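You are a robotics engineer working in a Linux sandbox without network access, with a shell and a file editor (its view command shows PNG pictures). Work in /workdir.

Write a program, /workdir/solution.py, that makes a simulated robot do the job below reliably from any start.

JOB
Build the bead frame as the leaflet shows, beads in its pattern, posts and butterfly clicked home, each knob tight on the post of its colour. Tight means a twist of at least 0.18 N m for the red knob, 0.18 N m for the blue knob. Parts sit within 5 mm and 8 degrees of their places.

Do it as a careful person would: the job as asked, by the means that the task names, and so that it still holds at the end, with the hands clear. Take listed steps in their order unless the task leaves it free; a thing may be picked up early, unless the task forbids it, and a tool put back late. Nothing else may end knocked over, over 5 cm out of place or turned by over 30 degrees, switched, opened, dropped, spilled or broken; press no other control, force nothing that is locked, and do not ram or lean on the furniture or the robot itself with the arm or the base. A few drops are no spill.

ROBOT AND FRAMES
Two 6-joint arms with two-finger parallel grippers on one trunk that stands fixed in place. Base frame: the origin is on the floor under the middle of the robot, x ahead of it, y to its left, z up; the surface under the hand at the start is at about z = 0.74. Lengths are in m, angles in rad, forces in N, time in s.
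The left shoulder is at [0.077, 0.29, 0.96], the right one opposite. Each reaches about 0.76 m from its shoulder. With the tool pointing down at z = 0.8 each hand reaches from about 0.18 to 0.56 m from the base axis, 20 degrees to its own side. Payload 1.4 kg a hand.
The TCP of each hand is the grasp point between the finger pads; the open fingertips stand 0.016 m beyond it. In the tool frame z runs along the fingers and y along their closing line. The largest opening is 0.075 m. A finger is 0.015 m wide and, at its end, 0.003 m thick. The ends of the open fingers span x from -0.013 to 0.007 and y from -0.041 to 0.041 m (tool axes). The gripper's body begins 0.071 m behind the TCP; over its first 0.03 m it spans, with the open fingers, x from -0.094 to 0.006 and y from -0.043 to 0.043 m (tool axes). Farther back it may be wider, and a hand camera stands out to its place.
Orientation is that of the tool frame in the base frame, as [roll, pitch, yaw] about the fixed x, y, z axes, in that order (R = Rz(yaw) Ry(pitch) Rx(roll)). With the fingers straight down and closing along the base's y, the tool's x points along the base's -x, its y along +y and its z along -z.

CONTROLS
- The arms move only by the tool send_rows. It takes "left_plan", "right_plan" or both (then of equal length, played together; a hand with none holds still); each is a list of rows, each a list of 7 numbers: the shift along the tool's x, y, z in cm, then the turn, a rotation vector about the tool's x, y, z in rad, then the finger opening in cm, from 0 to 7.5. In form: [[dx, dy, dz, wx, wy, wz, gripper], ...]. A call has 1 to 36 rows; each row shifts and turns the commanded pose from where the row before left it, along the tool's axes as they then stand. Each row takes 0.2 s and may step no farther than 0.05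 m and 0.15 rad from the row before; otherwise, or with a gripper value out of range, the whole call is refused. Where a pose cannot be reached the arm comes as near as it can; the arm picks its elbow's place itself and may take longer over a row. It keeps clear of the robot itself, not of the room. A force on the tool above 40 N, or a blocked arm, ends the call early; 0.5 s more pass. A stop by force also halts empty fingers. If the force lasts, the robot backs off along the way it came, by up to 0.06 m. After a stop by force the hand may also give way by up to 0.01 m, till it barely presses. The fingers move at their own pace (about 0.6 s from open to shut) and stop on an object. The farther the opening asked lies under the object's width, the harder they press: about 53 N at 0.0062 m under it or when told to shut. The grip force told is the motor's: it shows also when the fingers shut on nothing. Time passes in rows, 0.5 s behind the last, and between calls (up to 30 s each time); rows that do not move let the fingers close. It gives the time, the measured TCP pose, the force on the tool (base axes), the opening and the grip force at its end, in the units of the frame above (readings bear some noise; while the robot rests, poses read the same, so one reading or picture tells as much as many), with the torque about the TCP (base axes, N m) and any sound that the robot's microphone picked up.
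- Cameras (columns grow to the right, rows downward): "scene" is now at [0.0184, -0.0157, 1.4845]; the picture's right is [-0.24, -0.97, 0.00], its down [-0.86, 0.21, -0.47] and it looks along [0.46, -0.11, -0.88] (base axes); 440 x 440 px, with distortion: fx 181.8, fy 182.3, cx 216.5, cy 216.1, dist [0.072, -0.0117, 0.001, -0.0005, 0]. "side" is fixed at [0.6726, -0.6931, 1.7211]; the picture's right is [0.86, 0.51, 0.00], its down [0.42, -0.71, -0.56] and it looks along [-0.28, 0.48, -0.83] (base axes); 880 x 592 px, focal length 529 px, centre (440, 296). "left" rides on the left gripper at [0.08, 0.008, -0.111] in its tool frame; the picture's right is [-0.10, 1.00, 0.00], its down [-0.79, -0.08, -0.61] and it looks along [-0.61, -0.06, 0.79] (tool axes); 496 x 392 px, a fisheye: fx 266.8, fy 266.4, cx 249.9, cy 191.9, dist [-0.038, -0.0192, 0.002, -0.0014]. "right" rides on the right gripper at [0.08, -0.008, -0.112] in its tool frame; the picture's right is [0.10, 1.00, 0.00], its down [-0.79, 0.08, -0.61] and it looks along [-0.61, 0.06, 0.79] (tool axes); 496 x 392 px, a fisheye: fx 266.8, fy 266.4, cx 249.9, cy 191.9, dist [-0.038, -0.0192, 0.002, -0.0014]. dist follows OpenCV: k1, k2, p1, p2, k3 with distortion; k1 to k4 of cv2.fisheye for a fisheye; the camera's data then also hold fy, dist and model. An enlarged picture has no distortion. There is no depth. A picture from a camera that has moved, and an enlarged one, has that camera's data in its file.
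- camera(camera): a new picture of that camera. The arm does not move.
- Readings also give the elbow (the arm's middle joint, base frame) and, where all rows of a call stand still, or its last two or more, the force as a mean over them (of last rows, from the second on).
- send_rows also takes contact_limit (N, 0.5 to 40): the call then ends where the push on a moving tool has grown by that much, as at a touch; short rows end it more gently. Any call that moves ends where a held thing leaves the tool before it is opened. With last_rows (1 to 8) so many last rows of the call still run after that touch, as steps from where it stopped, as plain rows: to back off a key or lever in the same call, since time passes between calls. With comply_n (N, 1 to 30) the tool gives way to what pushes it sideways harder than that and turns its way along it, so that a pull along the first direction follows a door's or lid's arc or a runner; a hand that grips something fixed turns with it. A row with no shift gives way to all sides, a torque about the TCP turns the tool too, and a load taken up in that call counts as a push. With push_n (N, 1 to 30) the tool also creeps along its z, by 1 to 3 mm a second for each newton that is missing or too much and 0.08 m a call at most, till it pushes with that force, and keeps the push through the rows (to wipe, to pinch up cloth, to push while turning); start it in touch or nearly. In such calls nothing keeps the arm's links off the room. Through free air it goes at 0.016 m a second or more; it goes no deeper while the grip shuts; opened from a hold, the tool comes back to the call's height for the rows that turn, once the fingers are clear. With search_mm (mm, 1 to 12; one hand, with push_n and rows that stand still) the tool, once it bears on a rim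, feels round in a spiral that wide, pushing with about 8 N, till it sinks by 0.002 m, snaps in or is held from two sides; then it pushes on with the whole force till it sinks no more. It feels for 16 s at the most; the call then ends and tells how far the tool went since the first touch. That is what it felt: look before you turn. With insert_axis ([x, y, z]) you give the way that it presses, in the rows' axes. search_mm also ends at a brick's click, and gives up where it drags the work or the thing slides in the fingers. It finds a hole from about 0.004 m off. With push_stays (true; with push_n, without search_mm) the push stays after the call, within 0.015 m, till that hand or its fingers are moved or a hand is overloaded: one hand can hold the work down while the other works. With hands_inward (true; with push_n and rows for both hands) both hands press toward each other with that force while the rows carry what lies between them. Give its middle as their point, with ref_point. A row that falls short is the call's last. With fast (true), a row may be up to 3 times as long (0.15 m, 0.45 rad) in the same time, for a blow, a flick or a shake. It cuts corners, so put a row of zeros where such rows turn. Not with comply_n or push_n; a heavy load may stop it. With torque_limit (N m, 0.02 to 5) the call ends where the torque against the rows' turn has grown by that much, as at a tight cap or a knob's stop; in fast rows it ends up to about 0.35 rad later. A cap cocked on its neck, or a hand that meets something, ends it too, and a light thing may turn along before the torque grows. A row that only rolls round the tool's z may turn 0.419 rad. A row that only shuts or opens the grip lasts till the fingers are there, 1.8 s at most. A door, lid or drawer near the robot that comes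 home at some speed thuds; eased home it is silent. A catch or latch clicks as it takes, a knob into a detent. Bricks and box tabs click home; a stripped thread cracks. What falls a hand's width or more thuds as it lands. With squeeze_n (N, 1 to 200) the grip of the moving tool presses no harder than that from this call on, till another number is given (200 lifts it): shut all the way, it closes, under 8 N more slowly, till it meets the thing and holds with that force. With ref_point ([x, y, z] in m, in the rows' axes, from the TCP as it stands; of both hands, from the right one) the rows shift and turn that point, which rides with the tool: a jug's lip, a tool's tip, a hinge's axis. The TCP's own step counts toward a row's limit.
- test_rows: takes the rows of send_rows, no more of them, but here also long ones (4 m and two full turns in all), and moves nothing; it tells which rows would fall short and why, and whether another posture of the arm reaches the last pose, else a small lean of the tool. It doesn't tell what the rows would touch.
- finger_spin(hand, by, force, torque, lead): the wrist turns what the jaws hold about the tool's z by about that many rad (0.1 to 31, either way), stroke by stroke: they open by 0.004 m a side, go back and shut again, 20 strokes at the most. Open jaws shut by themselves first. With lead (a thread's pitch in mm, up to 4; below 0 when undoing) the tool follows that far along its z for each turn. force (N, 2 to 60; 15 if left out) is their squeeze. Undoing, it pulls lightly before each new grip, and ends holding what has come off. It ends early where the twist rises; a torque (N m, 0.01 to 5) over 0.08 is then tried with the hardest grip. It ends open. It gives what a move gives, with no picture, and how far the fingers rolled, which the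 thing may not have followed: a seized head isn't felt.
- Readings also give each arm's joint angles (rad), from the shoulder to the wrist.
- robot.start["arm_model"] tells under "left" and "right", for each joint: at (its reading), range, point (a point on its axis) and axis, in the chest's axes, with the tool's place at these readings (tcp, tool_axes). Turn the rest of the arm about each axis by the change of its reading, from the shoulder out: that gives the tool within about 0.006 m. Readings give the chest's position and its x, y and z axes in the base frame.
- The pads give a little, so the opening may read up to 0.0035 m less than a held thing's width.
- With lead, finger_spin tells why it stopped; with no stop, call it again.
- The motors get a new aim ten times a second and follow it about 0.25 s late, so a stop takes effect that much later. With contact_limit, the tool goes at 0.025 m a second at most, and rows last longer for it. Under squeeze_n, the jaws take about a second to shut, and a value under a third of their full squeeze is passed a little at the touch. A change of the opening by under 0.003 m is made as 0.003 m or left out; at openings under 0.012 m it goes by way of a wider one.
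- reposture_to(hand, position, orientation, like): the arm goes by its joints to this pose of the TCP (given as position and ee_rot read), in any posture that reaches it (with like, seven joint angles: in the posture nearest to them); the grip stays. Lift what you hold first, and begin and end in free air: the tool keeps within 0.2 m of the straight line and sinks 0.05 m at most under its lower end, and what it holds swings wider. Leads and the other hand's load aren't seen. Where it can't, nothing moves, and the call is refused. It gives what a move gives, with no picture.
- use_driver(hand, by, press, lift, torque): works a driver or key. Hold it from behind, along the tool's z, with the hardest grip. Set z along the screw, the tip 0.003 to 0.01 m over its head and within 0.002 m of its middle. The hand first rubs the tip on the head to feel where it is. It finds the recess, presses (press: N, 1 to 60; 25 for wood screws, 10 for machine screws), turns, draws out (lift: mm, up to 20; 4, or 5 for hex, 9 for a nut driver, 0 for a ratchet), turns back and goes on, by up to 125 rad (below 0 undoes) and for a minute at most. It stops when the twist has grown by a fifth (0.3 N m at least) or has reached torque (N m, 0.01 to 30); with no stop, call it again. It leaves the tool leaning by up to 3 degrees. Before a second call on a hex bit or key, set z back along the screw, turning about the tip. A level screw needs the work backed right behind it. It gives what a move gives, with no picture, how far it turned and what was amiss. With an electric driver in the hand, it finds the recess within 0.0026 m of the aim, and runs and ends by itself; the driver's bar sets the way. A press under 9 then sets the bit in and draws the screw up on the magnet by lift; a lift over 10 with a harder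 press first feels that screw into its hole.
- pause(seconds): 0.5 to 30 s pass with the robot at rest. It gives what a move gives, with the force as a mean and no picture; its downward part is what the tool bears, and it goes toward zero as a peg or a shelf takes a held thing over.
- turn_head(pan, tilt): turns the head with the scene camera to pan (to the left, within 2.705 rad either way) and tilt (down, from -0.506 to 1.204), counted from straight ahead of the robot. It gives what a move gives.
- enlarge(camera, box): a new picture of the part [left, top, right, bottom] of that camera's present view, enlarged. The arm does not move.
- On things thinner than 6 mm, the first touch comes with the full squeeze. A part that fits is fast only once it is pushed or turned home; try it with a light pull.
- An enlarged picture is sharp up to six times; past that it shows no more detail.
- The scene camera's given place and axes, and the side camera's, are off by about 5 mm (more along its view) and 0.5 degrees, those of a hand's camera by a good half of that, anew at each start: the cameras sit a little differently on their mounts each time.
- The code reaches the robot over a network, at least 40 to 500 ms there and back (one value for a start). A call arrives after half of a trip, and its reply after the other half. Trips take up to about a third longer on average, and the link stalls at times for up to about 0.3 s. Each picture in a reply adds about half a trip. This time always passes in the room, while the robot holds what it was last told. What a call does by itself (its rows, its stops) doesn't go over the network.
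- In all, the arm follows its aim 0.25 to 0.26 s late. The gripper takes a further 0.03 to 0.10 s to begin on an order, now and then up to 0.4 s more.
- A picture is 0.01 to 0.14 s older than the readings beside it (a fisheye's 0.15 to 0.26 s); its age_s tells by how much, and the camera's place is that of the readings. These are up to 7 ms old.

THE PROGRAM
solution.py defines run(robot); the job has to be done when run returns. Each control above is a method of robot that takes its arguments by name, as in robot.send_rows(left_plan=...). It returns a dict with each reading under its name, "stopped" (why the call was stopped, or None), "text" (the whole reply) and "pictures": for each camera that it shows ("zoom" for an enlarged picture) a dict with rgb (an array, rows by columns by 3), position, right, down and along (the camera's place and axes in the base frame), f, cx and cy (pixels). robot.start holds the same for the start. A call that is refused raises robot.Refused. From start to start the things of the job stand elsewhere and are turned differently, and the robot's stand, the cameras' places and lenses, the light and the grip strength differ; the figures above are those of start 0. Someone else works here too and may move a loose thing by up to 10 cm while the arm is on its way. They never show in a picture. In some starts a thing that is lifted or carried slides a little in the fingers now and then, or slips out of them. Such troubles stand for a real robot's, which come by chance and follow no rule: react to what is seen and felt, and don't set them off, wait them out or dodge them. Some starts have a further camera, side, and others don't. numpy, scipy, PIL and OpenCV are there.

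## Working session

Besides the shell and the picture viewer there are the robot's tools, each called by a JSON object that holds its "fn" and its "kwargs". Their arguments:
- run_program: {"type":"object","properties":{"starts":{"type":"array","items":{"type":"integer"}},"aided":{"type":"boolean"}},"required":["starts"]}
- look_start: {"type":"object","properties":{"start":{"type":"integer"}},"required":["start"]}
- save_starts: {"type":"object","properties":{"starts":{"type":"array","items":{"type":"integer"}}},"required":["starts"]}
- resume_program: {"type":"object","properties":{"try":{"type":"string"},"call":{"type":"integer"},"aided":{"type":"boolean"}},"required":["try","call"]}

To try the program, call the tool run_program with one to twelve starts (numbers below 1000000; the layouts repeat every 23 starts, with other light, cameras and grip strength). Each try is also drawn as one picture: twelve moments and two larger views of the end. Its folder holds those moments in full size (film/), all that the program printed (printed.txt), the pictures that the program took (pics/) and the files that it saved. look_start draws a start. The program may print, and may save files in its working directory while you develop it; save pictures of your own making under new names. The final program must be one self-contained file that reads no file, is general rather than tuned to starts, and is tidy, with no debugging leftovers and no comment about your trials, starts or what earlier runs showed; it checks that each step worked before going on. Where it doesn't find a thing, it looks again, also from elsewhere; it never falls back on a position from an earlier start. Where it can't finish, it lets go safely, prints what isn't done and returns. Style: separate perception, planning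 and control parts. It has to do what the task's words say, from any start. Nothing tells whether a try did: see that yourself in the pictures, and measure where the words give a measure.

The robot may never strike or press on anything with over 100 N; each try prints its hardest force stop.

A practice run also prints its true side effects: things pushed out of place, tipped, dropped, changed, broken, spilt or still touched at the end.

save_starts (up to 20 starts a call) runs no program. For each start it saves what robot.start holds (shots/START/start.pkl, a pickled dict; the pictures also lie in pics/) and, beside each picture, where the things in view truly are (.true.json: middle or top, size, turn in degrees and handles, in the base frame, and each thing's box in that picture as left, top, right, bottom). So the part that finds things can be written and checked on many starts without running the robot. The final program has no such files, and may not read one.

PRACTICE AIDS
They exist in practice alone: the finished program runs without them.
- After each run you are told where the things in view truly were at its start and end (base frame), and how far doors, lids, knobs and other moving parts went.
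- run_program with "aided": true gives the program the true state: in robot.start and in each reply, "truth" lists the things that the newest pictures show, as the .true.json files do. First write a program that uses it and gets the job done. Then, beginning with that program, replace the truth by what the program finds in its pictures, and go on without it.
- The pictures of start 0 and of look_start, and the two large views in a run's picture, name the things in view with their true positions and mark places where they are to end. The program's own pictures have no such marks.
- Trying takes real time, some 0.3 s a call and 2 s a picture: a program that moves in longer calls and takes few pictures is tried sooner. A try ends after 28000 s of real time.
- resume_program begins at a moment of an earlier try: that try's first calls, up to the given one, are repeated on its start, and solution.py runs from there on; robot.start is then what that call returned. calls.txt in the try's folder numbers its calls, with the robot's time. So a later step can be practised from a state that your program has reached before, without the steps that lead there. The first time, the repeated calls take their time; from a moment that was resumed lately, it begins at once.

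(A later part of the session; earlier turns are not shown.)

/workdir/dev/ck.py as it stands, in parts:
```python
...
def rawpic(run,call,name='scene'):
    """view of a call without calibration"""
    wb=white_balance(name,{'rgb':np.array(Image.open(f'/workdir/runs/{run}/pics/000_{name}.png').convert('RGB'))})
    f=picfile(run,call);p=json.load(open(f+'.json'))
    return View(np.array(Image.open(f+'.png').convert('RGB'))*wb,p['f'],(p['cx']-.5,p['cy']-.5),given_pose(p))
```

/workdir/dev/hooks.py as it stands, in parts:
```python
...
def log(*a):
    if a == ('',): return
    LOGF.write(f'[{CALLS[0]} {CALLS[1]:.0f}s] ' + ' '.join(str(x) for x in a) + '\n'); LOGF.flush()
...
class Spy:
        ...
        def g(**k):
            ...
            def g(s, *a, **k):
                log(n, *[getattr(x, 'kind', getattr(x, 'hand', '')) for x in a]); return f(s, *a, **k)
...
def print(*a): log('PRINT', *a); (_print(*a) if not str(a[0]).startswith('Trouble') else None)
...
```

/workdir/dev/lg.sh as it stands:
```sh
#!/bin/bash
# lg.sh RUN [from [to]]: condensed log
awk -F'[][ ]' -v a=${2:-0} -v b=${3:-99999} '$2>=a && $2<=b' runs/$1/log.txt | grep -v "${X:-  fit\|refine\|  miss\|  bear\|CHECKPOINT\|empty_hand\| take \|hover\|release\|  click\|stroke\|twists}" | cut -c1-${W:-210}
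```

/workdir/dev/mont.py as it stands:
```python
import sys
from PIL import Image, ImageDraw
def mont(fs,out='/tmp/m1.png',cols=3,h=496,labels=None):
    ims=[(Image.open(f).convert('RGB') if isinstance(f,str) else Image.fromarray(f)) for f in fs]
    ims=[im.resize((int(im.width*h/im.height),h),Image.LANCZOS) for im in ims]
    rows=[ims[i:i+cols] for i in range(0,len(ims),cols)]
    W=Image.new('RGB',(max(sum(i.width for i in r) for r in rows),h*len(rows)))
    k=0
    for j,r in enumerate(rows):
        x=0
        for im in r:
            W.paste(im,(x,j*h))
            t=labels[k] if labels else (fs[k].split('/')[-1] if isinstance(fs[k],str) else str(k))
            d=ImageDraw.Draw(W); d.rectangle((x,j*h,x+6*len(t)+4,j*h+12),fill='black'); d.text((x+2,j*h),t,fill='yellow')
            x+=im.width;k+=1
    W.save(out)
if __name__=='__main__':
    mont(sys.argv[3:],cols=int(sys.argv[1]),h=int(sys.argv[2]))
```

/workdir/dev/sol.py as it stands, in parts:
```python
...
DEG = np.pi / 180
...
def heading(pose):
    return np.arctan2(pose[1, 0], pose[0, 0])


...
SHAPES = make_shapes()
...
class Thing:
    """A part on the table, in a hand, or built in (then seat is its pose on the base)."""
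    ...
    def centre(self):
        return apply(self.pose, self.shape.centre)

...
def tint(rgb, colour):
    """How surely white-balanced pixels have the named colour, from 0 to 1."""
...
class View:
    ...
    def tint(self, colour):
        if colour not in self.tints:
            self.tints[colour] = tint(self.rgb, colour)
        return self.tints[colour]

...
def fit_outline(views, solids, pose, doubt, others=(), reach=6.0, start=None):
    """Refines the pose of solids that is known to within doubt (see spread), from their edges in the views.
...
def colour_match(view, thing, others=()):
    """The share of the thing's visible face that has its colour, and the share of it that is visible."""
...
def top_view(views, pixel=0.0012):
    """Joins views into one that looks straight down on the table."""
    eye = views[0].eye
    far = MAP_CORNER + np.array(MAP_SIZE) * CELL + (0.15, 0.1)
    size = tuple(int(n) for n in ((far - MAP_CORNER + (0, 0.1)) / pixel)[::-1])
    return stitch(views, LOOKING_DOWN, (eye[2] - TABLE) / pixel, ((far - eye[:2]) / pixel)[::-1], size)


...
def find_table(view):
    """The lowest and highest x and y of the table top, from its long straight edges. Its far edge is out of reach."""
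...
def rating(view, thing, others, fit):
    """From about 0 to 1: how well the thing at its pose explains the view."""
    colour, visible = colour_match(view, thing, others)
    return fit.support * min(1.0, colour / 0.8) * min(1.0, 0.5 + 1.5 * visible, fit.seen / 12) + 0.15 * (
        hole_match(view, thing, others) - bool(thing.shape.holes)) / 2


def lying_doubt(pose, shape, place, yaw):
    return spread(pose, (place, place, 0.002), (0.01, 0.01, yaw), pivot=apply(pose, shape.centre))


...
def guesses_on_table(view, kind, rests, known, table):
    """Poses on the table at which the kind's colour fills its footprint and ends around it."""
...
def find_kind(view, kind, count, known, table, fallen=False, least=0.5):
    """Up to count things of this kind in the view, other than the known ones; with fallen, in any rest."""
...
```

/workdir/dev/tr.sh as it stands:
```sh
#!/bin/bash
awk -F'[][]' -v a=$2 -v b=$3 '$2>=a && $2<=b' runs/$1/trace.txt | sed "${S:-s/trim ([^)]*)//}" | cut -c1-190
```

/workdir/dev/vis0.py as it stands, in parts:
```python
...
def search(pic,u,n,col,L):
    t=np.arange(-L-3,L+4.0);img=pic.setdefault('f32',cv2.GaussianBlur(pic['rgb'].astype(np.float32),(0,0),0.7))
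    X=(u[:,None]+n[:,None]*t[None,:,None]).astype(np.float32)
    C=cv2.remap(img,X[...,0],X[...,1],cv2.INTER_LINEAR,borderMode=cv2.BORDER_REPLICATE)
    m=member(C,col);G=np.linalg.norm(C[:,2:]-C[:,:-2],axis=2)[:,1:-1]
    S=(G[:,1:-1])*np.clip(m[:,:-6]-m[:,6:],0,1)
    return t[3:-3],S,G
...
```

```bash
cd /workdir/dev && cat > /tmp/s1.py <<'E'
from ck import *
import sol
run='038_start83'
for c0 in (11,27,43):
    top=top_view([rawpic(run,c) for c in range(c0,c0+8)]); table=find_table(top)
    shape=SHAPES['base']
    known=find_kind(top,'rail',1,[],table)
    print([(t.kind,t.centre.round(3),round(t.merit,2)) for t in known])
    for pose in guesses_on_table(top,'base',shape.rests,known,table):
        fit=fit_outline([top],shape.solids,pose,lying_doubt(pose,shape,.005,.3),[],4.0)
        th=Thing('base',fit.pose)
        print(c0,pose[:2,3].round(3),round(heading(pose)/DEG),'->',fit.pose[:2,3].round(3),round(heading(fit.pose)/DEG),round(fit.support,2),round(rating(top,th,[],fit),2),np.round(colour_match(top,th),2))
    if c0==11:
        a=np.clip(top.rgb,0,255).astype(np.uint8)[250:750,300:1200]; b=(np.dstack([top.tint('wood')]*3)*255).astype(np.uint8)[250:750,300:1200]
        mont([a,b],cols=1,h=420)
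E
PYTHONPATH=.:$PYTHONPATH python3 /tmp/s1.py
```

```text
[('rail', array([ 0.316, -0.342,  0.754]), np.float64(1.03))]
11 [ 0.534 -0.081] 90 -> [ 0.536 -0.081] 89 0.63 0.63 [0.83 0.75]
11 [ 0.534 -0.081] -90 -> [ 0.536 -0.081] -91 0.94 0.94 [0.98 0.74]
11 [ 0.9   -0.084] 90 -> [ 0.892 -0.084] 91 0.09 0.09 [0.81 0.75]
11 [ 0.9   -0.084] -90 -> [ 0.899 -0.083] -92 0.09 0.09 [0.81 0.74]
11 [ 0.9   -0.156] 90 -> [ 0.903 -0.152] 90 0.08 0.08 [0.81 0.75]
11 [ 0.9   -0.156] -90 -> [ 0.902 -0.152] -90 0.08 0.08 [0.81 0.74]
[('rail', array([ 0.316, -0.342,  0.754]), np.float64(1.03))]
27 [ 0.534 -0.081] 90 -> [ 0.536 -0.081] 89 0.63 0.63 [0.83 0.75]
27 [ 0.534 -0.081] -90 -> [ 0.536 -0.081] -91 0.93 0.93 [0.98 0.74]
27 [ 0.9   -0.084] 90 -> [ 0.895 -0.084] 91 0.1 0.1 [0.81 0.75]
27 [ 0.9   -0.084] -90 -> [ 0.899 -0.083] -91 0.09 0.09 [0.8  0.74]
27 [ 0.9   -0.156] 90 -> [ 0.903 -0.151] 91 0.08 0.08 [0.81 0.75]
27 [ 0.9   -0.156] -90 -> [ 0.903 -0.152] -89 0.08 0.08 [0.81 0.74]
[('rail', array([ 0.316, -0.343,  0.754]), np.float64(1.03))]
43 [ 0.534 -0.081] 87 -> [ 0.536 -0.081] 89 0.64 0.64 [0.83 0.75]
43 [ 0.534 -0.081] -93 -> [ 0.536 -0.081] -91 0.92 0.92 [0.98 0.74]
43 [ 0.9   -0.084] 90 -> [ 0.894 -0.084] 92 0.08 0.08 [0.81 0.75]
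43 [ 0.9   -0.084] -90 -> [ 0.897 -0.084] -91 0.08 0.08 [0.8  0.74]
43 [ 0.9   -0.156] 90 -> [ 0.902 -0.151] 92 0.08 0.08 [0.81 0.75]
43 [ 0.9   -0.156] -90 -> [ 0.903 -0.151] -88 0.08 0.08 [0.8  0.74]
```

View /tmp/m1.png

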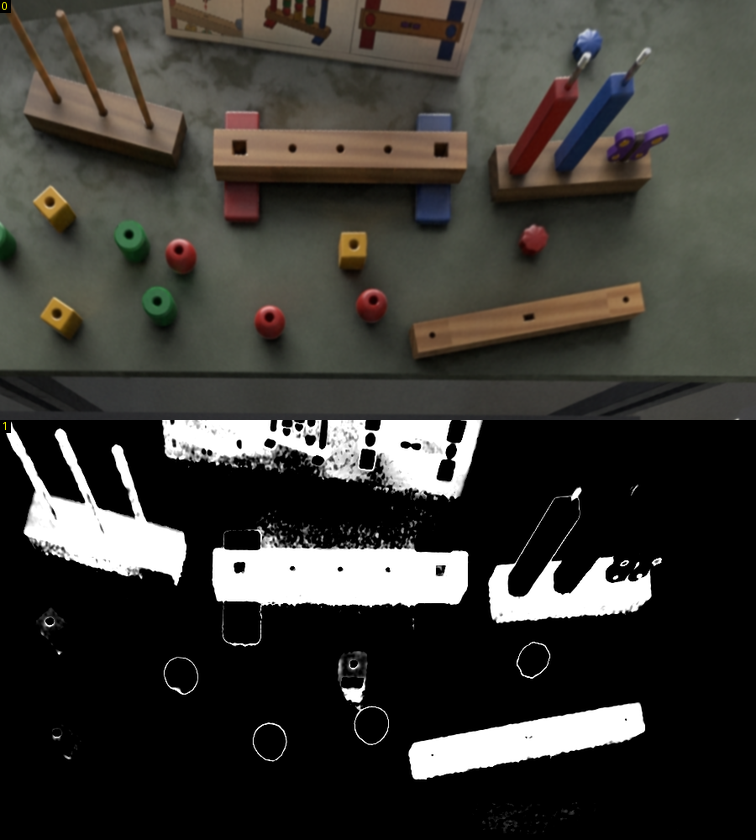

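```bash
cd /workdir && sed -n 354,402p src/d_vision.py; cat dev/ed.py; cat dev/mock.py; cat dev/slides.py; python3 dev/slides.py 038 | cut -c1-220 | head -40
```

```text
        if facing > 0.3 and clear.mean() > 0.5:
            dark, light = (np.median(sample(view.rgb, view.pixels(p[clear])).sum(1)) for p in (inner, outer))
            votes.append(np.clip((0.75 - dark / (light + 1)) / 0.2, -1, 1))
    return np.mean(votes) if votes else 0.0


class Calibration:
    """Finds the errors of both arms and of the head camera from their views of the base."""

    HEAD_DOUBT = np.r_[0.005, 0.005, 0.008, [0.009] * 3]

    def __init__(self, models):
        self.models, self.head_error = models, np.zeros(6)
        self.places, self.sightings = [], []

    def new_place(self, pose):
        self.places.append(np.r_[pose[:2, 3], heading(pose)])

    def camera_pose(self, name, reading):
        """The true pose of a camera; the reading is an arm's joint angles, or the head camera's given pose."""
        if name == "scene":
            return nudged(reading, self.head_error)
        model = self.models[name]
        return model.tool(model.true_joints(reading)) @ model.mount

    def add(self, name, view, fit):
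        play = spread(fit.pose, [0.0006] * 3, [0.002] * 3, pivot=view.eye) * (0.3 if name == "scene" else 1)
        noise = np.linalg.inv(fit.information + np.diag([1e3] * 3 + [10] * 3)) + play @ play.T
        weight = np.linalg.inv(np.linalg.cholesky(noise))
        self.sightings.append((name, view.reading, inverse(view.pose) @ fit.pose, weight, len(self.places) - 1))

    def solve(self):
        """Updates the errors, and returns the base's pose at its newest place."""
        size = len(ArmModel.DOUBT)

        def misses(x):
            for i, model in enumerate(self.models.values()):
                model.set_errors(ArmModel.EXPECTED + ArmModel.DOUBT * x[i * size:(i + 1) * size])
            self.head_error = self.HEAD_DOUBT * x[2 * size:2 * size + 6]
            self.places = list(places + 0.03 * x[2 * size + 6:].reshape(-1, 3))
            errors = np.array([weight @ difference(self.camera_pose(name, reading) @ seen, flat(*self.places[place]))
                               for name, reading, seen, weight, place in self.sightings])
            return np.r_[(errors / (1 + (errors ** 2).sum(1, keepdims=True) / 30) ** 0.25).ravel(), x]

        places = np.array(self.places)
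        start = [(model.errors - ArmModel.EXPECTED) / ArmModel.DOUBT for model in self.models.values()]
        start = np.r_[np.concatenate(start), self.head_error / self.HEAD_DOUBT, np.zeros(places.size)]
        misses(least_squares(misses, start, max_nfev=10).x)
        return flat(*self.places[-1])
def sub(f,a,b,n=1):
    s=open(f).read(); assert s.count(a)>=1,(f,a); open(f,'w').write(s.replace(a,b,n))
def between(f,a,b,new):
    s=open(f).read(); i=s.index(a); j=s.index(b,i) if b else len(s); open(f,'w').write(s[:i]+new+s[j:])
A,B,C,D,E,P,G,H,J=['/workdir/src/'+n+'.py' for n in 'a_geometry b_parts c_robot d_vision e_survey f_planning g_control h_workshop i_job'.split()]
"""kinematic mock of the whole job: mock.py [-e SEED] [-j JITTER] [-v] layouts"""
from scenes import *
import sol,argparse,traceback,builtins
ap=argparse.ArgumentParser();ap.add_argument('-e',type=int,default=0);ap.add_argument('-j',type=float,default=0);ap.add_argument('-v',action='store_true')
ap.add_argument('-d',default='');ap.add_argument('-4',dest='j4',type=float);ap.add_argument('L',nargs='*',type=int);A=ap.parse_args()
PAT=[['ball','cube','drum'],['drum','ball','cube'],['cube','drum','ball']]
START=pickle.load(open('/workdir/shots/0/start.pkl','rb'));OUT=[];sol.log=lambda *a:None;sol.mm=lambda d:'';sol.traceback=traceback
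class R:
    start=START
    class Refused(Exception): pass
def say(*a):
    s=' '.join(map(str,a));OUT.append('!'+s.replace('Trouble: ',''))
sol.print=say
def send(s,commands,**o):
    s.command=s.reading=commands[-1];s.width=s.opening if s.opening else getattr(s,'next_width',0)
    if s.load: s.load.thing.pose=s.pose@s.load.pose
    return {'stopped':None,s.hand+'_moment':[0,0,1]}
Arm.send=send
def seen(w,name,solids,pose,others):
    if name=='scene': return 99
    c=w.cameras;cam=c.pose(name);P=apply(pose,np.vstack([s.bounds for s in solids]));ray=unit(unit(P-cam[:3,3]).mean(0))
    half=np.clip(np.arccos((unit(P-cam[:3,3])@ray).min())*.8+.014/np.linalg.norm(P.mean(0)-cam[:3,3]),42/267,196/267)
    x=unit(np.cross(cam[:3,1],ray));ax=np.c_[x,np.cross(ray,x),ray]
    v=View(np.zeros((496,496,3)),248/np.tan(half),(248,248),frame(cam[:3,3],ax),c.blinds(name));o=outline(v,[(pose,s) for s in solids],others+v.blinds)[0]
    return int((unit(o-cam[:3,3])@cam[:3,2]>np.cos(60*DEG)).sum()/1.5) if len(o) else 0
def measure(w,name,solids,pose,others,*a,**k):
    n=seen(w,name,solids,pose,others)
    k=next((k for k,s in SHAPES.items() if solids[0] is s.solids[0]),'?')
    if n<10 and sys._getframe(2).f_code.co_name!='aim_at_rod': OUT.append(f'(blind {k} {sys._getframe(2).f_code.co_name})')
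    return pose if n>=10 else None
Workshop.measure=measure;Workshop.refine=lambda w,name,solids,pose,*a,**k:pose
Workshop.head_views=lambda w,t:[1];Workshop.calibrate=lambda w,n:None
Workshop.look_again=lambda w:[w.park(a) for a in w.arms.values()]
def desc(p):
    t0=p.thing.pose@p.grasp;return f"{p.thing.kind.split()[-1][:4]}:{p.hand[0].upper()}{np.degrees(np.arccos(-t0[2,2])):.0f}"
_take=Workshop.take
def take(w,p): w.arms[p.hand].next_width=p.width-.0015;OUT.append(desc(p));return _take(w,p)
Workshop.take=take
_put=Workshop.put_down
def put(w,a,p): OUT.append(f'~({p[0,3]:.2f},{p[1,3]:.2f})');return _put(w,a,p)
Workshop.put_down=put
_dn=Workshop.draw_nearer
def dn(w,t,h,T): w.arms[h].next_width=0;OUT.append(f'DRAG {t.kind} r{w.models[h].reach(t.centre):.3f} s{np.degrees(np.arccos(-T[0,2,2])):.0f} d{gap(T[0],T[-1])[0]:.2f}');return _dn(w,t,h,T)
Workshop.draw_nearer=dn
def bear(w,aim,height,force=5): aim.arm.glide(aim.tool(max(height,aim.step.short)))
Job.bear_down=bear;Job.click_home=lambda *a:None
def screw(w,arm,step):
    for _ in range(2): w.grip_knob(arm,step.part);T=stroke(arm.model,step.part,arm.pose,-1);arm.glide(*T[::2])
    if len(T)<40: OUT.append(f'!short stroke {len(T)}')
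    arm.fingers(.05);w.back_away(arm,.03);step.part.seat=step.seat;w.set_base(w.base.pose)
Job.screw_tight=screw
_go=Workshop.go
def go(w,arm,j):
    t=time.time();_go(w,arm,j)
    if time.time()-t>5: OUT.append(f'(slow path {time.time()-t:.0f})')
Workshop.go=go
def drop(w,kind,rng):
    """lays a loose part of this kind down somewhere near its way"""
    t=w.loose(kind)[0];fl=Floor(w.others(t),w.table)
    for _ in range(500):
        u=rng.uniform();p=flat(*(u*t.centre[:2]+(1-u)*w.base.pose[:2,3]+rng.normal(size=2)*.04),rng.uniform(0,7))@t.shape.rests[rng.integers(len(t.shape.rests)>1,len(t.shape.rests))]
        r,e=fl.room(t.shape,p[None])
        if r.min()>.006 and e[0]>0: t.pose=p;OUT.append(f'DROP {kind} {t.centre[:2].round(2)}');return
def mock(s):
    OUT.clear();rng=np.random.default_rng([s,A.e]);w=Job(R);t0=time.time()
    for h,a in w.arms.items():
        e=ArmModel.EXPECTED.copy()
        if A.e: e[:6]=np.clip(rng.normal(size=6),-2,2)*np.array([.3,.3,.4,2.6,1.5,1.8])*DEG
        if A.j4 is not None: e[3]=A.j4*DEG
        a.model.set_errors(e);a.reading=a.command=a.model.reading(PARKED.copy())
    def survey():
        w.things,w.table=scene(s);w.pattern=PAT;w.base=w.loose('base')[0]
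        if A.j:
            d=frame(np.r_[rng.normal(size=2)*A.j*(0.5,1),0])
            for t in w.things: t.pose=d@t.pose
            w.table=w.table+d[:2,3]
    w.survey=survey
    if A.d:
        _b=w.build;todo=A.d.split(',')
        def build(step):
            k=next((k for k in todo if step.kind.endswith(k)),None)
            if k and len(w.loose(step.kind))==1: todo.remove(k);drop(w,step.kind,rng)
            try: _b(step)
            except Trouble: raise
        w.build=build
    ok='OK'
    try: w.do()
    except Trouble: ok='FAILED at '+(w.steps[w.done].kind if w.steps else '')
    if A.v: print(' '.join(OUT))
    odd=[o for o in OUT if o[0] in '!(D'];odd=[f'{o} x{odd.count(o)}' if odd.count(o)>1 else o for o in dict.fromkeys(odd)]
    print(s,ok,[round(m.shift[0]*1000) for m in w.models.values()],f"site({w.base.pose[0,3]:.2f},{w.base.pose[1,3]:.2f},{heading(w.base.pose)/DEG:.0f})",'moves',sum(o[0]=='~' for o in OUT),odd,f'{time.time()-t0:.0f}s',flush=True)
    return w
if __name__=='__main__':
    for s in A.L or range(23): mock(s)
import sys,re,glob,numpy as np
for f in sorted(sum([glob.glob(f'/workdir/runs/{a}*/log.txt') for a in sys.argv[1:]],[])):
    L=open(f).read().split('\n');out=[];n=0
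    for i,l in enumerate(L):
        if re.search(r'\] (hover|put_down) ',l):
            n+=1
            for m in L[i+1:i+4]:
                g=re.search(r'\[(\d+).*fit ([a-z ]+) \d \((.*) \| (.*)\) sup (\S+)',m)
                if g and float(g[5])>.8:
                    d=np.array(g[3].split(),float);a=np.array(g[4].split(),float)
                    if np.linalg.norm(d)>4.5 or np.linalg.norm(a[:2])>3: out.append(f'{g[1]}:{g[2]} {d.round().astype(int)} {a.round().astype(int)}')
                    break
    print(f.split('/')[-2],n,out,sum('slipped' in l or 'left the tool' in l for l in L))
038_start71 22 ['125:rod [-8  1 -2] [0 3 0]', '173:rod [-4  1 -2] [0 1 0]'] 0
038_start74 30 ['543:cube [ -1   1 -11] [7 0 0]', '1535:butterfly [ -1 -10  -1] [-20   2   0]'] 0
038_start76 22 ['202:rod [ 0 -5  1] [-1  0  0]', '541:cube [2 0 0] [-1 -3  0]', '923:blue post [12  1  4] [ 0 -2  0]'] 0
038_start77 20 [] 0
038_start79 21 [] 0
038_start80 27 [] 0
038_start83 1 ['112:drum [ 6  3 -1] [0 0 0]'] 0
038_start84 24 [] 2
```

```bash
cd /workdir && cat > dev/wins.py <<'E'
import sys,re,glob,numpy as np,itertools
for f in sorted(sum([glob.glob(f'/workdir/runs/{a}*/log.txt') for a in sys.argv[1:]],[])):
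    F=[g for l in open(f) if (g:=re.search(r'\[(\d+).*  fit ([a-z ]+) \d \((.*) \| (.*)\) sup (\S+) mer (\S+) n (\S+)',l))]
    for (c,k),G in itertools.groupby(F,lambda g:(g[1],g[2])):
        G=list(G);m=[float(g[6]) for g in G];d=[np.array(g[3].split(),float) for g in G]
        if k=='base' or len(G)<2: continue
        b=0
        for i in range(1,len(G)):
            if m[i]>m[b]+.06: b=i
        if b and np.linalg.norm(d[b]-d[0])>2 and float(G[b][5])>.5: print(f.split('/')[-2],c,k,m,d[0],d[b],G[b][4],'n',G[0][7],G[b][7])
E
python3 dev/wins.py 035 036 037 038 | cut -c1-170; sed -n 85,144p src/a_geometry.py
```

```text
035_start48 681 red post [0.81, 0.98] [ 3.6 -0.1  0.4] [  3.5  -0.5 -14.5] -0.2 -1.8 0.0 n 56 46
035_start48 740 blue post [0.84, 0.9, 0.96] [3.4 0.1 1. ] [5.  0.2 6.8] 0.2 -1.7 0.0 n 61 65
035_start48 1082 blue knob [0.0, 0.55] [10.2  8.6  6.8] [35.5 19.1 11.7] -0.1 0.1 28.9 n 48 12
035_start49 261 rod [0.77, 0.87] [-6.3  2.8 -3. ] [-10.5   4.3  -7.5] 1.7 2.8 -0.0 n 85 94
035_start59 709 red post [0.83, 0.99] [6.2 2.4 1.2] [-0.2  2.1  1.1] -0.0 3.6 2.4 n 116 120
035_start59 783 blue post [0.8, 0.94] [-0.2  0.5 -0.8] [  7.6   1.1 -10.5] 0.1 -2.2 -0.1 n 82 79
035_start59 798 blue post [0.8, 0.9] [3.6 0.9 0.4] [  4.6   1.  -10.9] 0.2 -1.2 -0.1 n 56 60
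035_start66 720 red post [0.83, 0.89] [3.3 0.4 0.8] [-7.7 -0.4 -4.1] 0.2 0.5 1.9 n 99 87
035_start66 787 red post [0.83, 0.99] [ 3.2 -0.1  1.1] [ 5.4 -0.  -3.9] -0.1 0.3 -0.0 n 72 67
035_start66 850 red post [0.83, 0.99] [3.4 0.4 1. ] [ 5.3  0.5 -4.1] -0.0 0.2 -0.0 n 74 69
035_start66 873 red post [0.79, 0.92] [ 2.3  0.1 -1.7] [-2.4  0.  -2.3] -0.1 3.4 0.7 n 74 70
035_start66 905 blue post [0.8, 0.81, 0.97] [ 0.4 -0.4  0.9] [-0.2 -0.4 -7.5] -0.2 2.4 0.0 n 69 62
036_start24 672 red post [0.77, 0.96] [1.2 0.4 0.5] [ 0.2  0.3 -6.8] -0.0 1.2 -0.0 n 62 58
036_start24 705 blue post [0.83, 0.94] [ 0.9 -0.3 -1.1] [ -2.6  -0.3 -10.6] 0.1 0.4 -1.7 n 98 95
036_start24 723 blue post [0.84, 1.0] [-2.3  2.3  1.6] [-2.5  2.3  8.4] 1.0 3.3 -3.9 n 113 107
036_start34 228 rod [0.77, 0.89] [-3.1 -6.5 -0. ] [-5.5 -6.2 -3.8] 0.2 -2.0 2.2 n 114 105
036_start34 288 rod [0.77, 0.94] [-2.8 -6.  -0. ] [-7.6 -6.  -2.6] 0.6 -1.1 0.9 n 112 101
036_start34 345 rod [0.74, 0.94] [-2.7 -1.8 -0. ] [-8.3 -2.6 -2.9] 0.3 -0.4 -0.8 n 116 104
037_start32 670 cube [0.4, 0.97] [ 18.6 -14.7  -3. ] [ 16.6 -11.1   0.2] 0.0 -0.0 27.7 n 140 113
037_start32 855 blue post [0.83, 0.98] [ 1.2 -1.3 -0.6] [  9.8  -0.1 -15.6] 0.1 -4.3 0.0 n 89 76
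038_start71 116 rod [0.76, 0.83] [-0.  -0.2 -1.9] [ 9.   1.  -1.8] 0.6 -3.4 -3.3 n 97 95
038_start71 1281 butterfly [0.51, 0.76, 0.82] [-2.4  0.4  5.2] [-8.4  3.9 11. ] 4.6 9.6 -0.7 n 178 179
038_start74 543 cube [0.78, 0.96] [-0.9 -3.9 -8.5] [ -0.6   1.3 -10.7] 7.2 0.3 -0.1 n 163 159
038_start74 1396 butterfly [0.77, 0.84, 0.74] [-0.6 -3.   4.2] [ -0.3 -11.4   4.7] -7.9 1.1 0.4 n 83 85
038_start74 1460 butterfly [0.57, 0.64, 0.8] [-1.5  2.2  7.6] [-1.5 14.9  6.5] 3.5 -0.4 -0.2 n 69 35
038_start74 1491 butterfly [0.42, 0.42, 0.74] [ 0.1 -0.2  1.5] [ 0.  18.3  5.1] 1.5 -0.0 -0.1 n 43 17
038_start74 1518 butterfly [0.53, 0.71] [-17.1   3.3  -3.7] [-23.4   6.1   2.5] 1.8 4.4 -4.0 n 91 101
038_start74 1526 butterfly [0.45, 0.6] [-1.1  0.3 -0.7] [-1.   2.3  3.5] 2.2 0.1 1.0 n 106 111
038_start74 1535 butterfly [0.48, 0.7, 0.85] [-0.3  0.9  0.8] [ -1.4 -10.2  -0.9] -19.9 1.6 -0.2 n 84 63
038_start74 1540 butterfly [0.79, 0.79, 0.86] [-0.9 -0.8  0.7] [-1.2 -0.6 -2.7] -8.5 0.4 -0.0 n 65 66
038_start74 1574 butterfly [0.82, 0.84, 0.92] [-0.2  0.5  0.8] [0.4 3.4 4.9] 11.2 -0.4 -0.2 n 50 50
038_start74 1592 butterfly [0.36, 0.48, 0.46] [-1.   0.9  1.3] [ 0.3 -6.2  9. ] -0.7 -0.6 -0.1 n 58 74
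038_start74 1690 butterfly [0.29, 0.51] [-10.5  -8.4  -0.6] [-21.4  -2.    2.1] 2.5 -1.2 4.3 n 102 114
038_start74 1696 butterfly [0.55, 0.65] [-0.8  0.7  0.8] [-1.4  2.   3.8] 1.7 0.1 0.4 n 104 112
038_start74 1705 butterfly [0.59, 0.68, 0.88] [-0.7  0.5  2.1] [ -0.6 -13.7   1. ] -21.9 1.0 0.0 n 82 58
038_start74 1710 butterfly [0.72, 0.73, 0.83] [0.1 0.5 1.2] [-0.1  7.3  0.4] 3.4 -0.1 -0.2 n 73 61
038_start74 1794 butterfly [0.21, 0.27, 0.54] [-0.4 -1.3 -3. ] [ 2.2  6.4 16. ] 24.2 -1.5 -2.1 n 68 76
038_start74 1809 butterfly [0.61, 0.6, 0.72] [0.1 3.3 3. ] [ -2.1 -18.2 -18.6] -12.0 2.5 0.6 n 60 62
038_start74 1958 butterfly [0.69, 0.73, 0.79] [-1.  -0.2 -0.8] [ 1.8 -1.2 -3.4] -0.6 -1.3 0.2 n 75 78
038_start74 2084 butterfly [0.48, 0.59] [-3.3  1.5 -1.2] [-3.1  5.2  4. ] 2.2 -3.6 -1.2 n 104 110
038_start76 382 drum [0.84, 0.92] [ 0.1  1.1 -0.1] [-0.2  4.  -1.2] 0.3 0.2 -21.8 n 142 144
038_start76 394 drum [0.52, 0.45, 0.7] [ 0.8 -1.1  3.3] [ 1.7 -2.7  0.7] 8.3 5.4 0.2 n 103 99
038_start76 596 drum [0.1, 1.0] [-23.1   5.7   6.2] [-42.   13.2   3.8] 0.0 0.2 -1.0 n 131 70
038_start76 716 red post [0.18, 0.23, 0.92] [ 3.2  0.5 -0.2] [ 74.  -15.   11.4] -7.2 -34.2 1.7 n 49 18
038_start76 841 blue post [0.42, 0.64] [ 4.4 22.3 13.2] [ 3.5 12.8 17.8] -1.3 -5.9 -14.9 n 55 74
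038_start76 856 blue post [0.28, 0.62] [0.5 9.1 3.4] [ 1.6 -0.8  5.3] -0.7 -1.2 -16.5 n 105 127
038_start76 870 blue post [0.29, 0.64] [1.7 2.  0.7] [ 1.6 -5.7  2.2] -0.2 0.4 -17.4 n 111 124
038_start76 883 blue post [0.67, 0.94] [ 3.9 -6.6 -2.2] [ 3.5 -6.7 -9.1] -6.2 8.7 -14.7 n 76 73
038_start77 176 rod [0.54, 0.71, 0.75] [-0.4 -0.5 -0.1] [ -7.  -13.8  13.2] -10.0 5.7 -0.1 n 54 80
038_start77 190 rod [0.67, 0.84, 0.86] [ 0.6 -0.5  0.2] [ 4.4  7.3 -4.9] 1.7 -1.2 -0.0 n 124 124
038_start77 205 rod [0.81, 0.9] [-0.4  0.2  0.6] [-3.4 -7.9 12.5] -7.2 3.6 0.1 n 17 86
038_start77 220 rod [0.75, 0.89] [1.3 2.  0.3] [ 1.   1.2 -2.9] 0.7 -0.2 -0.0 n 130 102
038_start77 235 rod [0.42, 0.96] [ 0.6 -0.8  1.5] [ 2.   3.3 -3.6] 0.5 -0.7 0.0 n 24 57
038_start77 252 rod [0.62, 0.98] [-2.2 -1.4 -0.4] [ -4.7 -13.5   1.6] -6.0 2.6 0.0 n 93 62
038_start77 325 rod [0.77, 0.9] [ 0.4 -0.2 -1.8] [ 2.5  2.2 -1.1] 1.8 -2.1 -0.0 n 51 37
038_start79 786 rail [0.59, 1.0] [17.4 -0.7 10.4] [16.4 -9.4 14.6] -0.9 0.5 0.3 n 266 270
038_start84 536 drum [0.54, 0.65, 0.65] [0.1 0.4 1.3] [ 2.  -2.4 -6.6] 8.3 8.4 -0.1 n 109 100
038_start84 741 ball [0.64, 0.63, 0.71] [-0.3  0.1  2.1] [-3.6 -5.5  3.4] -17.5 10.3 -0.2 n 109 106
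def heading(pose):
    return np.arctan2(pose[1, 0], pose[0, 0])


def level(pose):
    """The upright pose on the table under this one."""
    return flat(*pose[:2, 3], heading(pose))


def lean(pose):
    return np.arccos(np.clip(pose[2, 2], -1, 1))


FACETS = unit(np.array([d for d in itertools.product((1, 0, -1), repeat=3) if d > (0, 0, 0)], float))


class Solid:
    """A convex body: exact corners for outlines, and 26 bounding planes for distances and rays."""

    def __init__(self, corners, colour=None):
        self.corners = np.asarray(corners, float)
        self.colour = colour
        reach = self.corners @ FACETS.T
        self.low, self.high = reach.min(0), reach.max(0)
        self.bounds = np.array(list(itertools.product(*zip(self.corners.min(0), self.corners.max(0)))))

    def distance(self, points):
        reach = points @ FACETS.T
        return np.maximum(reach - self.high, self.low - reach).max(-1)

    def hides(self, eye, points, grow):
        start, run = FACETS @ eye, (points - eye) @ FACETS.T + 1e-12
        a, b = (self.low - grow - start) / run, (self.high + grow - start) / run
        enter, leave = np.minimum(a, b).max(1), np.maximum(a, b).min(1)
        return (enter < leave) & (enter < 1) & (leave > 0)


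def block(centre, size, colour=None, rounding=0.0):
    signs = np.array(list(itertools.product((-1, 1), repeat=3)))
    bulge = rounding * FACETS[(FACETS >= 0).all(1)] if rounding else np.zeros((1, 3))
    return Solid(np.vstack([centre + s * (np.array(size) / 2 - rounding + bulge) for s in signs]), colour)


def turned(profile, colour=None, centre=(0, 0, 0), sides=40):
    """A body of revolution about z; the profile lists (radius, height)."""
    angles = np.arange(sides) * 2 * np.pi / sides
    rings = [np.c_[r * np.cos(angles), r * np.sin(angles), np.full(sides, z)] for r, z in profile]
    return Solid(np.vstack(rings) + centre, colour)


def skin(solids, spacing):
    """Points on the surface of the solids, about one for each cell of the given size."""
    points = [solid.corners for solid in solids]
    for solid in solids:
        for triangle in solid.corners[ConvexHull(solid.corners).simplices]:
            n = int(1.5 * np.linalg.norm(triangle - np.roll(triangle, 1, 0), axis=1).max() / spacing) + 1
            i, j = np.triu_indices(n + 1)
            points.append(np.c_[i, j - i, n - j] / n @ triangle)
    points = np.vstack(points)
    return points[np.unique(np.round(points / spacing), axis=0, return_index=True)[1]]
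```

```bash
cd /workdir/runs && python3 ../dev/mont.py 4 330 038_start84/f0536_drum.jpg 038_start76/f0394_drum.jpg 038_start74/f0543_cube.jpg 038_start77/f0176_rod.jpg 038_start77/f0190_rod.jpg 038_start77/f0205_rod.jpg 038_start77/f0252_rod.jpg 038_start71/f1281_butterfly.jpg; cd ..; X=CHECKP dev/lg.sh 038_start77 150 262 | grep "plan\|LEARN\|bear\|RESULT\|fit rod" | cut -c1-120 | head -40
```

```text
[150 346s]   fit rod 1 (-6.7 3.5 -1.6 | -0.1 -0.1 0.2) sup 1.00 mer 1.00 n 51
[152 348s]   fit rod 1 (-0.3 1.2 -0.5 | 0.0 -0.1 0.5) sup 1.00 mer 1.00 n 54
[161 360s]   fit rod 1 (-0.7 -0.4 -0.4 | -0.3 -0.2 -0.0) sup 0.92 mer 0.92 n 66
[166 360s]   fit rod 2 (-0.1 -0.1 -0.7 | 0.3 -0.1 -0.0) sup 1.00 mer 1.00 n 92
[176 368s]   fit rod 1 (-0.4 -0.5 -0.1 | -0.5 1.0 0.0) sup 0.44 mer 0.54 n 54
[176 368s]   fit rod 1 (-7.0 -13.8 13.2 | -10.0 5.7 -0.1) sup 0.72 mer 0.71 n 80
[176 368s]   fit rod 1 (-8.3 -17.3 18.5 | -13.1 6.9 0.1) sup 0.78 mer 0.75 n 91
[186 380s]   bear (4.8 6.8 33.8 | 0.0 0.0 0.0)
[186 380s] LEARNED [0.8897 2.3276 8.    ]
[190 383s]   fit rod 1 (0.6 -0.5 0.2 | -1.3 0.3 0.0) sup 0.76 mer 0.67 n 124
[190 383s]   fit rod 1 (4.4 7.3 -4.9 | 1.7 -1.2 -0.0) sup 0.88 mer 0.84 n 124
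[190 383s]   fit rod 1 (4.4 7.3 -4.8 | 1.9 -1.3 -0.0) sup 0.91 mer 0.86 n 118
[195 383s]   fit rod 2 (-0.7 -1.9 -5.6 | 2.6 -1.5 -0.0) sup 0.74 mer 0.79 n 124
[195 383s]   fit rod 2 (-0.4 -1.3 -5.5 | 3.8 -1.9 0.0) sup 0.99 mer 0.99 n 93
[205 392s]   fit rod 1 (-0.4 0.2 0.6 | -0.4 1.3 -0.0) sup 0.81 mer 0.81 n 17
[205 392s]   fit rod 1 (-3.4 -7.9 12.5 | -7.2 3.6 0.1) sup 0.91 mer 0.90 n 86
[216 403s]   bear (4.7 7.4 35.2 | 0.0 0.0 0.0)
[216 403s] LEARNED [0.8758 2.3088 8.    ]
[220 406s]   fit rod 1 (1.3 2.0 0.3 | 0.9 -0.3 -0.0) sup 0.78 mer 0.75 n 130
[220 406s]   fit rod 1 (1.0 1.2 -2.9 | 0.7 -0.2 -0.0) sup 0.95 mer 0.89 n 102
[225 406s]   fit rod 2 (-1.0 -1.6 -6.4 | 2.2 -0.5 -0.0) sup 0.96 mer 0.95 n 91
[235 414s]   fit rod 1 (0.6 -0.8 1.5 | 0.7 -0.2 0.0) sup 0.42 mer 0.42 n 24
[235 414s]   fit rod 1 (2.0 3.3 -3.6 | 0.5 -0.7 0.0) sup 0.96 mer 0.96 n 57
[245 425s]   bear (2.7 3.6 21.9 | 0.0 0.0 0.0)
[246 428s]   bear (3.1 4.6 21.9 | 0.0 0.0 0.0)
[248 448s]   bear (6.0 8.8 21.0 | 0.0 0.0 0.0)
[248 448s] LEARNED [-0.039  -0.1201 -0.6132]
[252 451s]   fit rod 1 (-2.2 -1.4 -0.4 | -1.5 1.6 -0.1) sup 0.65 mer 0.62 n 93
[252 451s]   fit rod 1 (-4.7 -13.5 1.6 | -6.0 2.6 0.0) sup 0.97 mer 0.98 n 62
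[257 451s]   fit rod 2 (0.1 -0.1 -0.1 | 0.1 -0.0 0.0) sup 0.98 mer 0.99 n 113
```

View /tmp/m1.png

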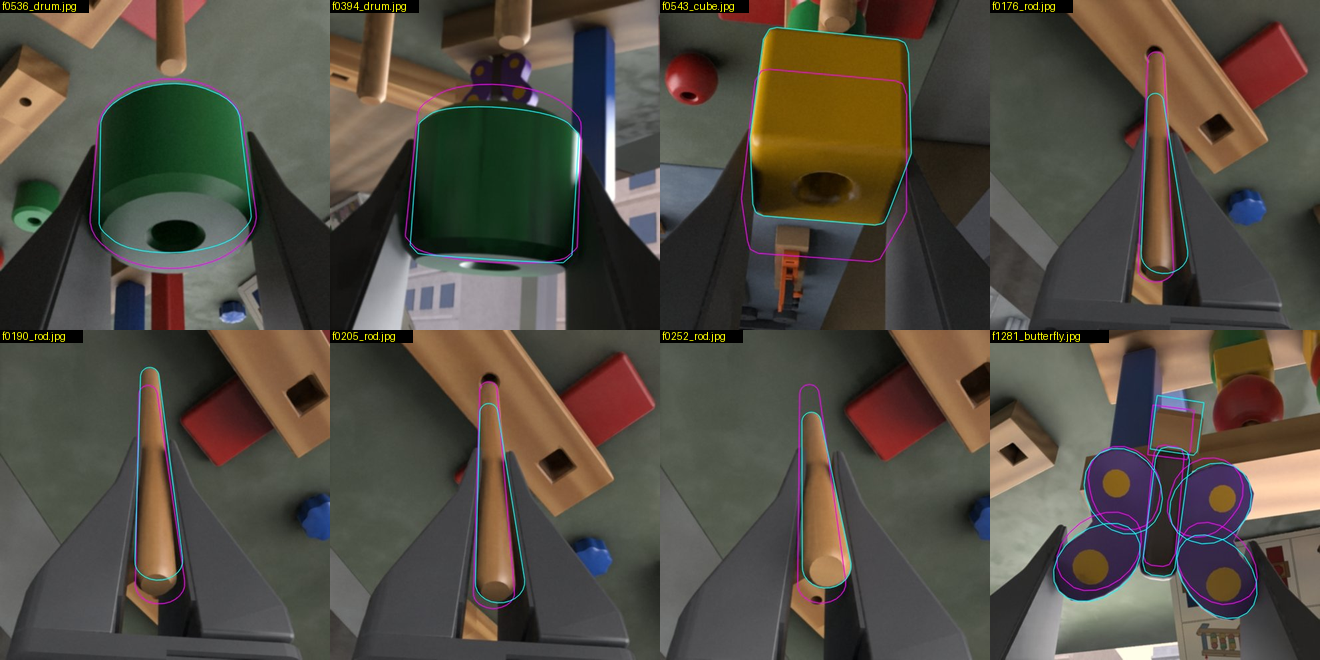

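```bash
cd /workdir && X=CHECKP dev/lg.sh 038_start80 636 668 | grep -v "refine\|fit base" | cut -c1-200 | head -24; X=CHECKP dev/lg.sh 038_start80 886 990 | grep -v "refine\|fit base\|recover\|look_again$\|BUILD\|empty" | cut -c1-220 | head -40; dev/tr.sh 038_start80 892 903 | cut -c1-150
```

```text
[640 1093s]   fit cube 1 (-1.3 -0.2 -0.2 | 0.1 0.1 0.5) sup 0.94 mer 0.94 n 131
[640 1093s] RESULT cube (-1.3 -0.2 -0.2 | 0.0 0.0 0.0)
[640 1093s] BUILD 10 drum
[640 1093s] empty_hand
[640 1093s] draw_nearer drum  
[645 1106s]   fit drum 1 (2.6 1.0 -3.4 | -0.0 -0.2 0.6) sup 0.91 mer 0.89 n 66
[653 1121s]   fit drum 1 (8.0 2.3 6.0 | 0.0 -0.0 0.3) sup 0.04 mer 0.04 n 98
[653 1121s]   fit drum 1 (26.8 0.8 6.1 | -0.0 -0.0 4.2) sup 0.16 mer 0.20 n 100
[653 1121s] PRINT Trouble: the drum has not come along.
[653 1121s] recover
[655 1126s] look_again
[664 1131s]   gone [('drum', [0.658, 0.287, 0.754])] new [('drum', [0.692, 0.297, 0.761], 90, np.float64(0.78))] missing [] base [0.3306 0.0188] -89.9
[664 1131s] BUILD 10 drum
[664 1131s] empty_hand
[664 1131s]   plan left drum [0.692 0.297 0.761] slant 42 cost 4.3 to [0.331 0.019 0.889]
[664 1131s] take left
[668 1148s]   fit drum 1 (1.6 -0.2 -0.8 | -0.0 0.1 0.7) sup 0.71 mer 0.71 n 148
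[668 1148s]   fit drum 1 (1.6 -0.2 -0.7 | -0.1 0.4 0.9) sup 0.70 mer 0.70 n 148
[887 1454s]   fit rail 1 (-0.1 -0.4 0.4 | 0.0 0.0 -0.0) sup 0.98 mer 0.95 n 218
[891 1454s] RESULT rail (-0.0 -0.4 0.2 | 0.0 0.0 0.0)
[891 1454s] draw_nearer red knob  
[895 1473s]   fit red knob 1 (-0.9 1.3 0.0 | 0.1 0.1 -3.1) sup 0.87 mer 0.89 n 55
[903 1489s]   fit red knob 1 (-5.9 -7.0 2.1 | 0.0 -0.0 -0.0) sup 0.00 mer 0.00 n 16
[903 1489s]   fit red knob 1 (-10.3 -18.9 3.2 | 0.0 -0.0 -0.0) sup 0.00 mer 0.00 n 0
[903 1489s] PRINT Trouble: the red knob has not come along.
[914 1500s]   gone [('red knob', [0.689, -0.401, 0.751])] new [('red knob', [0.776, -0.419, 0.75], 0, np.float64(0.85))] missing [] base [0.3306 0.0191] -90.1
[914 1500s] draw_nearer red knob  
[918 1519s]   fit red knob 1 (-1.7 -2.3 -0.5 | 0.0 0.1 -5.3) sup 0.92 mer 0.94 n 61
[926 1534s]   fit red knob 1 (-4.2 8.7 1.7 | -0.0 -0.0 0.0) sup 0.00 mer 0.00 n 24
[926 1534s]   fit red knob 1 (41.4 -12.9 5.0 | 0.0 0.0 -0.0) sup 0.00 mer 0.00 n 29
[926 1534s] PRINT Trouble: the red knob has not come along.
[937 1546s]   gone [('red knob', [0.696, -0.408, 0.75])] new [('red knob', [0.758, -0.415, 0.758], 90, np.float64(0.92))] missing [] base [0.3305 0.0191] -90.1
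[937 1546s] draw_nearer red knob  
[941 1565s]   fit red knob 1 (-0.8 0.4 -0.1 | 0.0 -0.0 2.4) sup 0.76 mer 0.72 n 33
[941 1565s]   fit red knob 1 (-0.8 0.5 0.0 | 0.0 -0.1 2.7) sup 0.76 mer 0.72 n 33
[949 1581s]   fit red knob 1 (8.0 -8.4 5.4 | 0.0 0.0 0.4) sup 0.00 mer 0.00 n 25
[949 1581s]   fit red knob 1 (47.2 9.4 4.6 | -14.9 1.8 -5.6) sup 0.50 mer 0.48 n 14
[949 1581s] PRINT Trouble: the red knob has not come along.
[960 1592s]   gone [('red knob', [0.678, -0.402, 0.758])] new [('red knob', [0.737, -0.407, 0.75], 180, np.float64(1.0))] missing [] base [0.3305 0.0191] -90.1
[960 1592s]   plan right red knob [ 0.737 -0.407  0.75 ] slant 50 cost 7.5 to [ 0.445 -0.049  0.758]
[960 1592s] take right
[963 1611s]   fit red knob 1 (-3.7 -0.0 2.1 | -0.2 0.0 1.2) sup 0.99 mer 0.99 n 39
[965 1613s]   fit red knob 1 (-1.2 -0.0 -0.1 | -0.0 -0.1 2.0) sup 0.98 mer 0.98 n 39
[971 1622s] put_down right 
[974 1627s]   fit red knob 1 (0.3 -0.4 -0.2 | -0.0 -0.0 -0.0) sup 0.00 mer 0.00 n 0
[974 1627s]   fit red knob 1 (0.3 -0.4 -0.1 | -0.0 -0.0 -0.0) sup 0.00 mer 0.00 n 0
[974 1627s]   fit red knob 1 (0.3 -0.4 0.1 | -0.0 -0.0 -0.0) sup 0.00 mer 0.00 n 0
[981 1636s]   fit red knob 1 (1.6 -3.4 1.3 | -0.1 -0.1 -1.2) sup 0.97 mer 0.97 n 40
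[981 1636s]   plan left red knob [ 0.442 -0.043  0.759] slant 10 cost 2.2 to [0.375 0.251 0.758]
[981 1636s] take left
[986 1661s]   fit red knob 1 (-2.6 3.8 -1.1 | 0.1 0.0 1.2) sup 0.84 mer 0.84 n 44
[986 1661s]   fit red knob 1 (-2.7 3.9 -1.0 | 0.2 0.1 1.2) sup 0.84 mer 0.84 n 44
[989 1666s]   fit red knob 1 (-1.1 -0.9 0.2 | -0.1 -0.1 -0.3) sup 0.85 mer 0.87 n 55
[892] right at [0.3315 0.0033 0.9742] read-cmd (-1.8 -1.5 -0.8 | -0.2 -0.6 -0.1)  F [3.6, 4.2, 1.9] M [-0.05, -0.01, -0.01] w 0.0  
[893] right at [ 0.764  -0.4103  0.8019] read-cmd (1.1 5.7 -1.9 | 0.2 0.0 0.7)  F [-4.6, 0.6, 2.6] M [-0.03, 0.1, 0.11] w 0.0  
[896] right at [ 0.7659 -0.4066  0.7927] read-cmd (1.8 4.7 -1.8 | 0.1 0.1 0.5)  F [6.0, -1.1, -0.2] M [0.02, 0.11, 0.08] w 0.0  
[897] right at [ 0.764  -0.4117  0.7865] read-cmd (2.1 5.5 -1.7 | 0.3 0.3 0.6)  F [-11.0, 3.1, 3.2] M [-0.02, -0.02, 0.03] w 0.0  
[898] right at [ 0.7628 -0.4145  0.7794] read-cmd (2.5 5.2 -1.8 | 0.3 0.0 0.7)  F [-13.2, 3.1, 4.7] M [0.02, -0.06, 0.07] w 0.0  
[899] right at [ 0.767  -0.4148  0.7696] read-cmd (6.7 4.9 -11.6 | 0.0 -1.6 0.7)  F [-8.1, 2.4, 4.8] M [-0.05, 0.0, 0.05] w 0.0 PUSH 
[900] right at [ 0.7083 -0.4046  0.7452] read-cmd (26.4 1.7 -24.9 | -0.7 -9.7 0.1)  F [9.1, -1.3, 2.6] M [-0.1, -0.04, 0.1] w 0.0 PUSH 
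[901] right at [ 0.6822 -0.4002  0.7616] read-cmd (0.1 6.3 -38.7 | 0.7 -0.3 0.3)  F [5.1, -0.7, -4.6] M [0.04, -0.12, -0.05] w 0.0  
```

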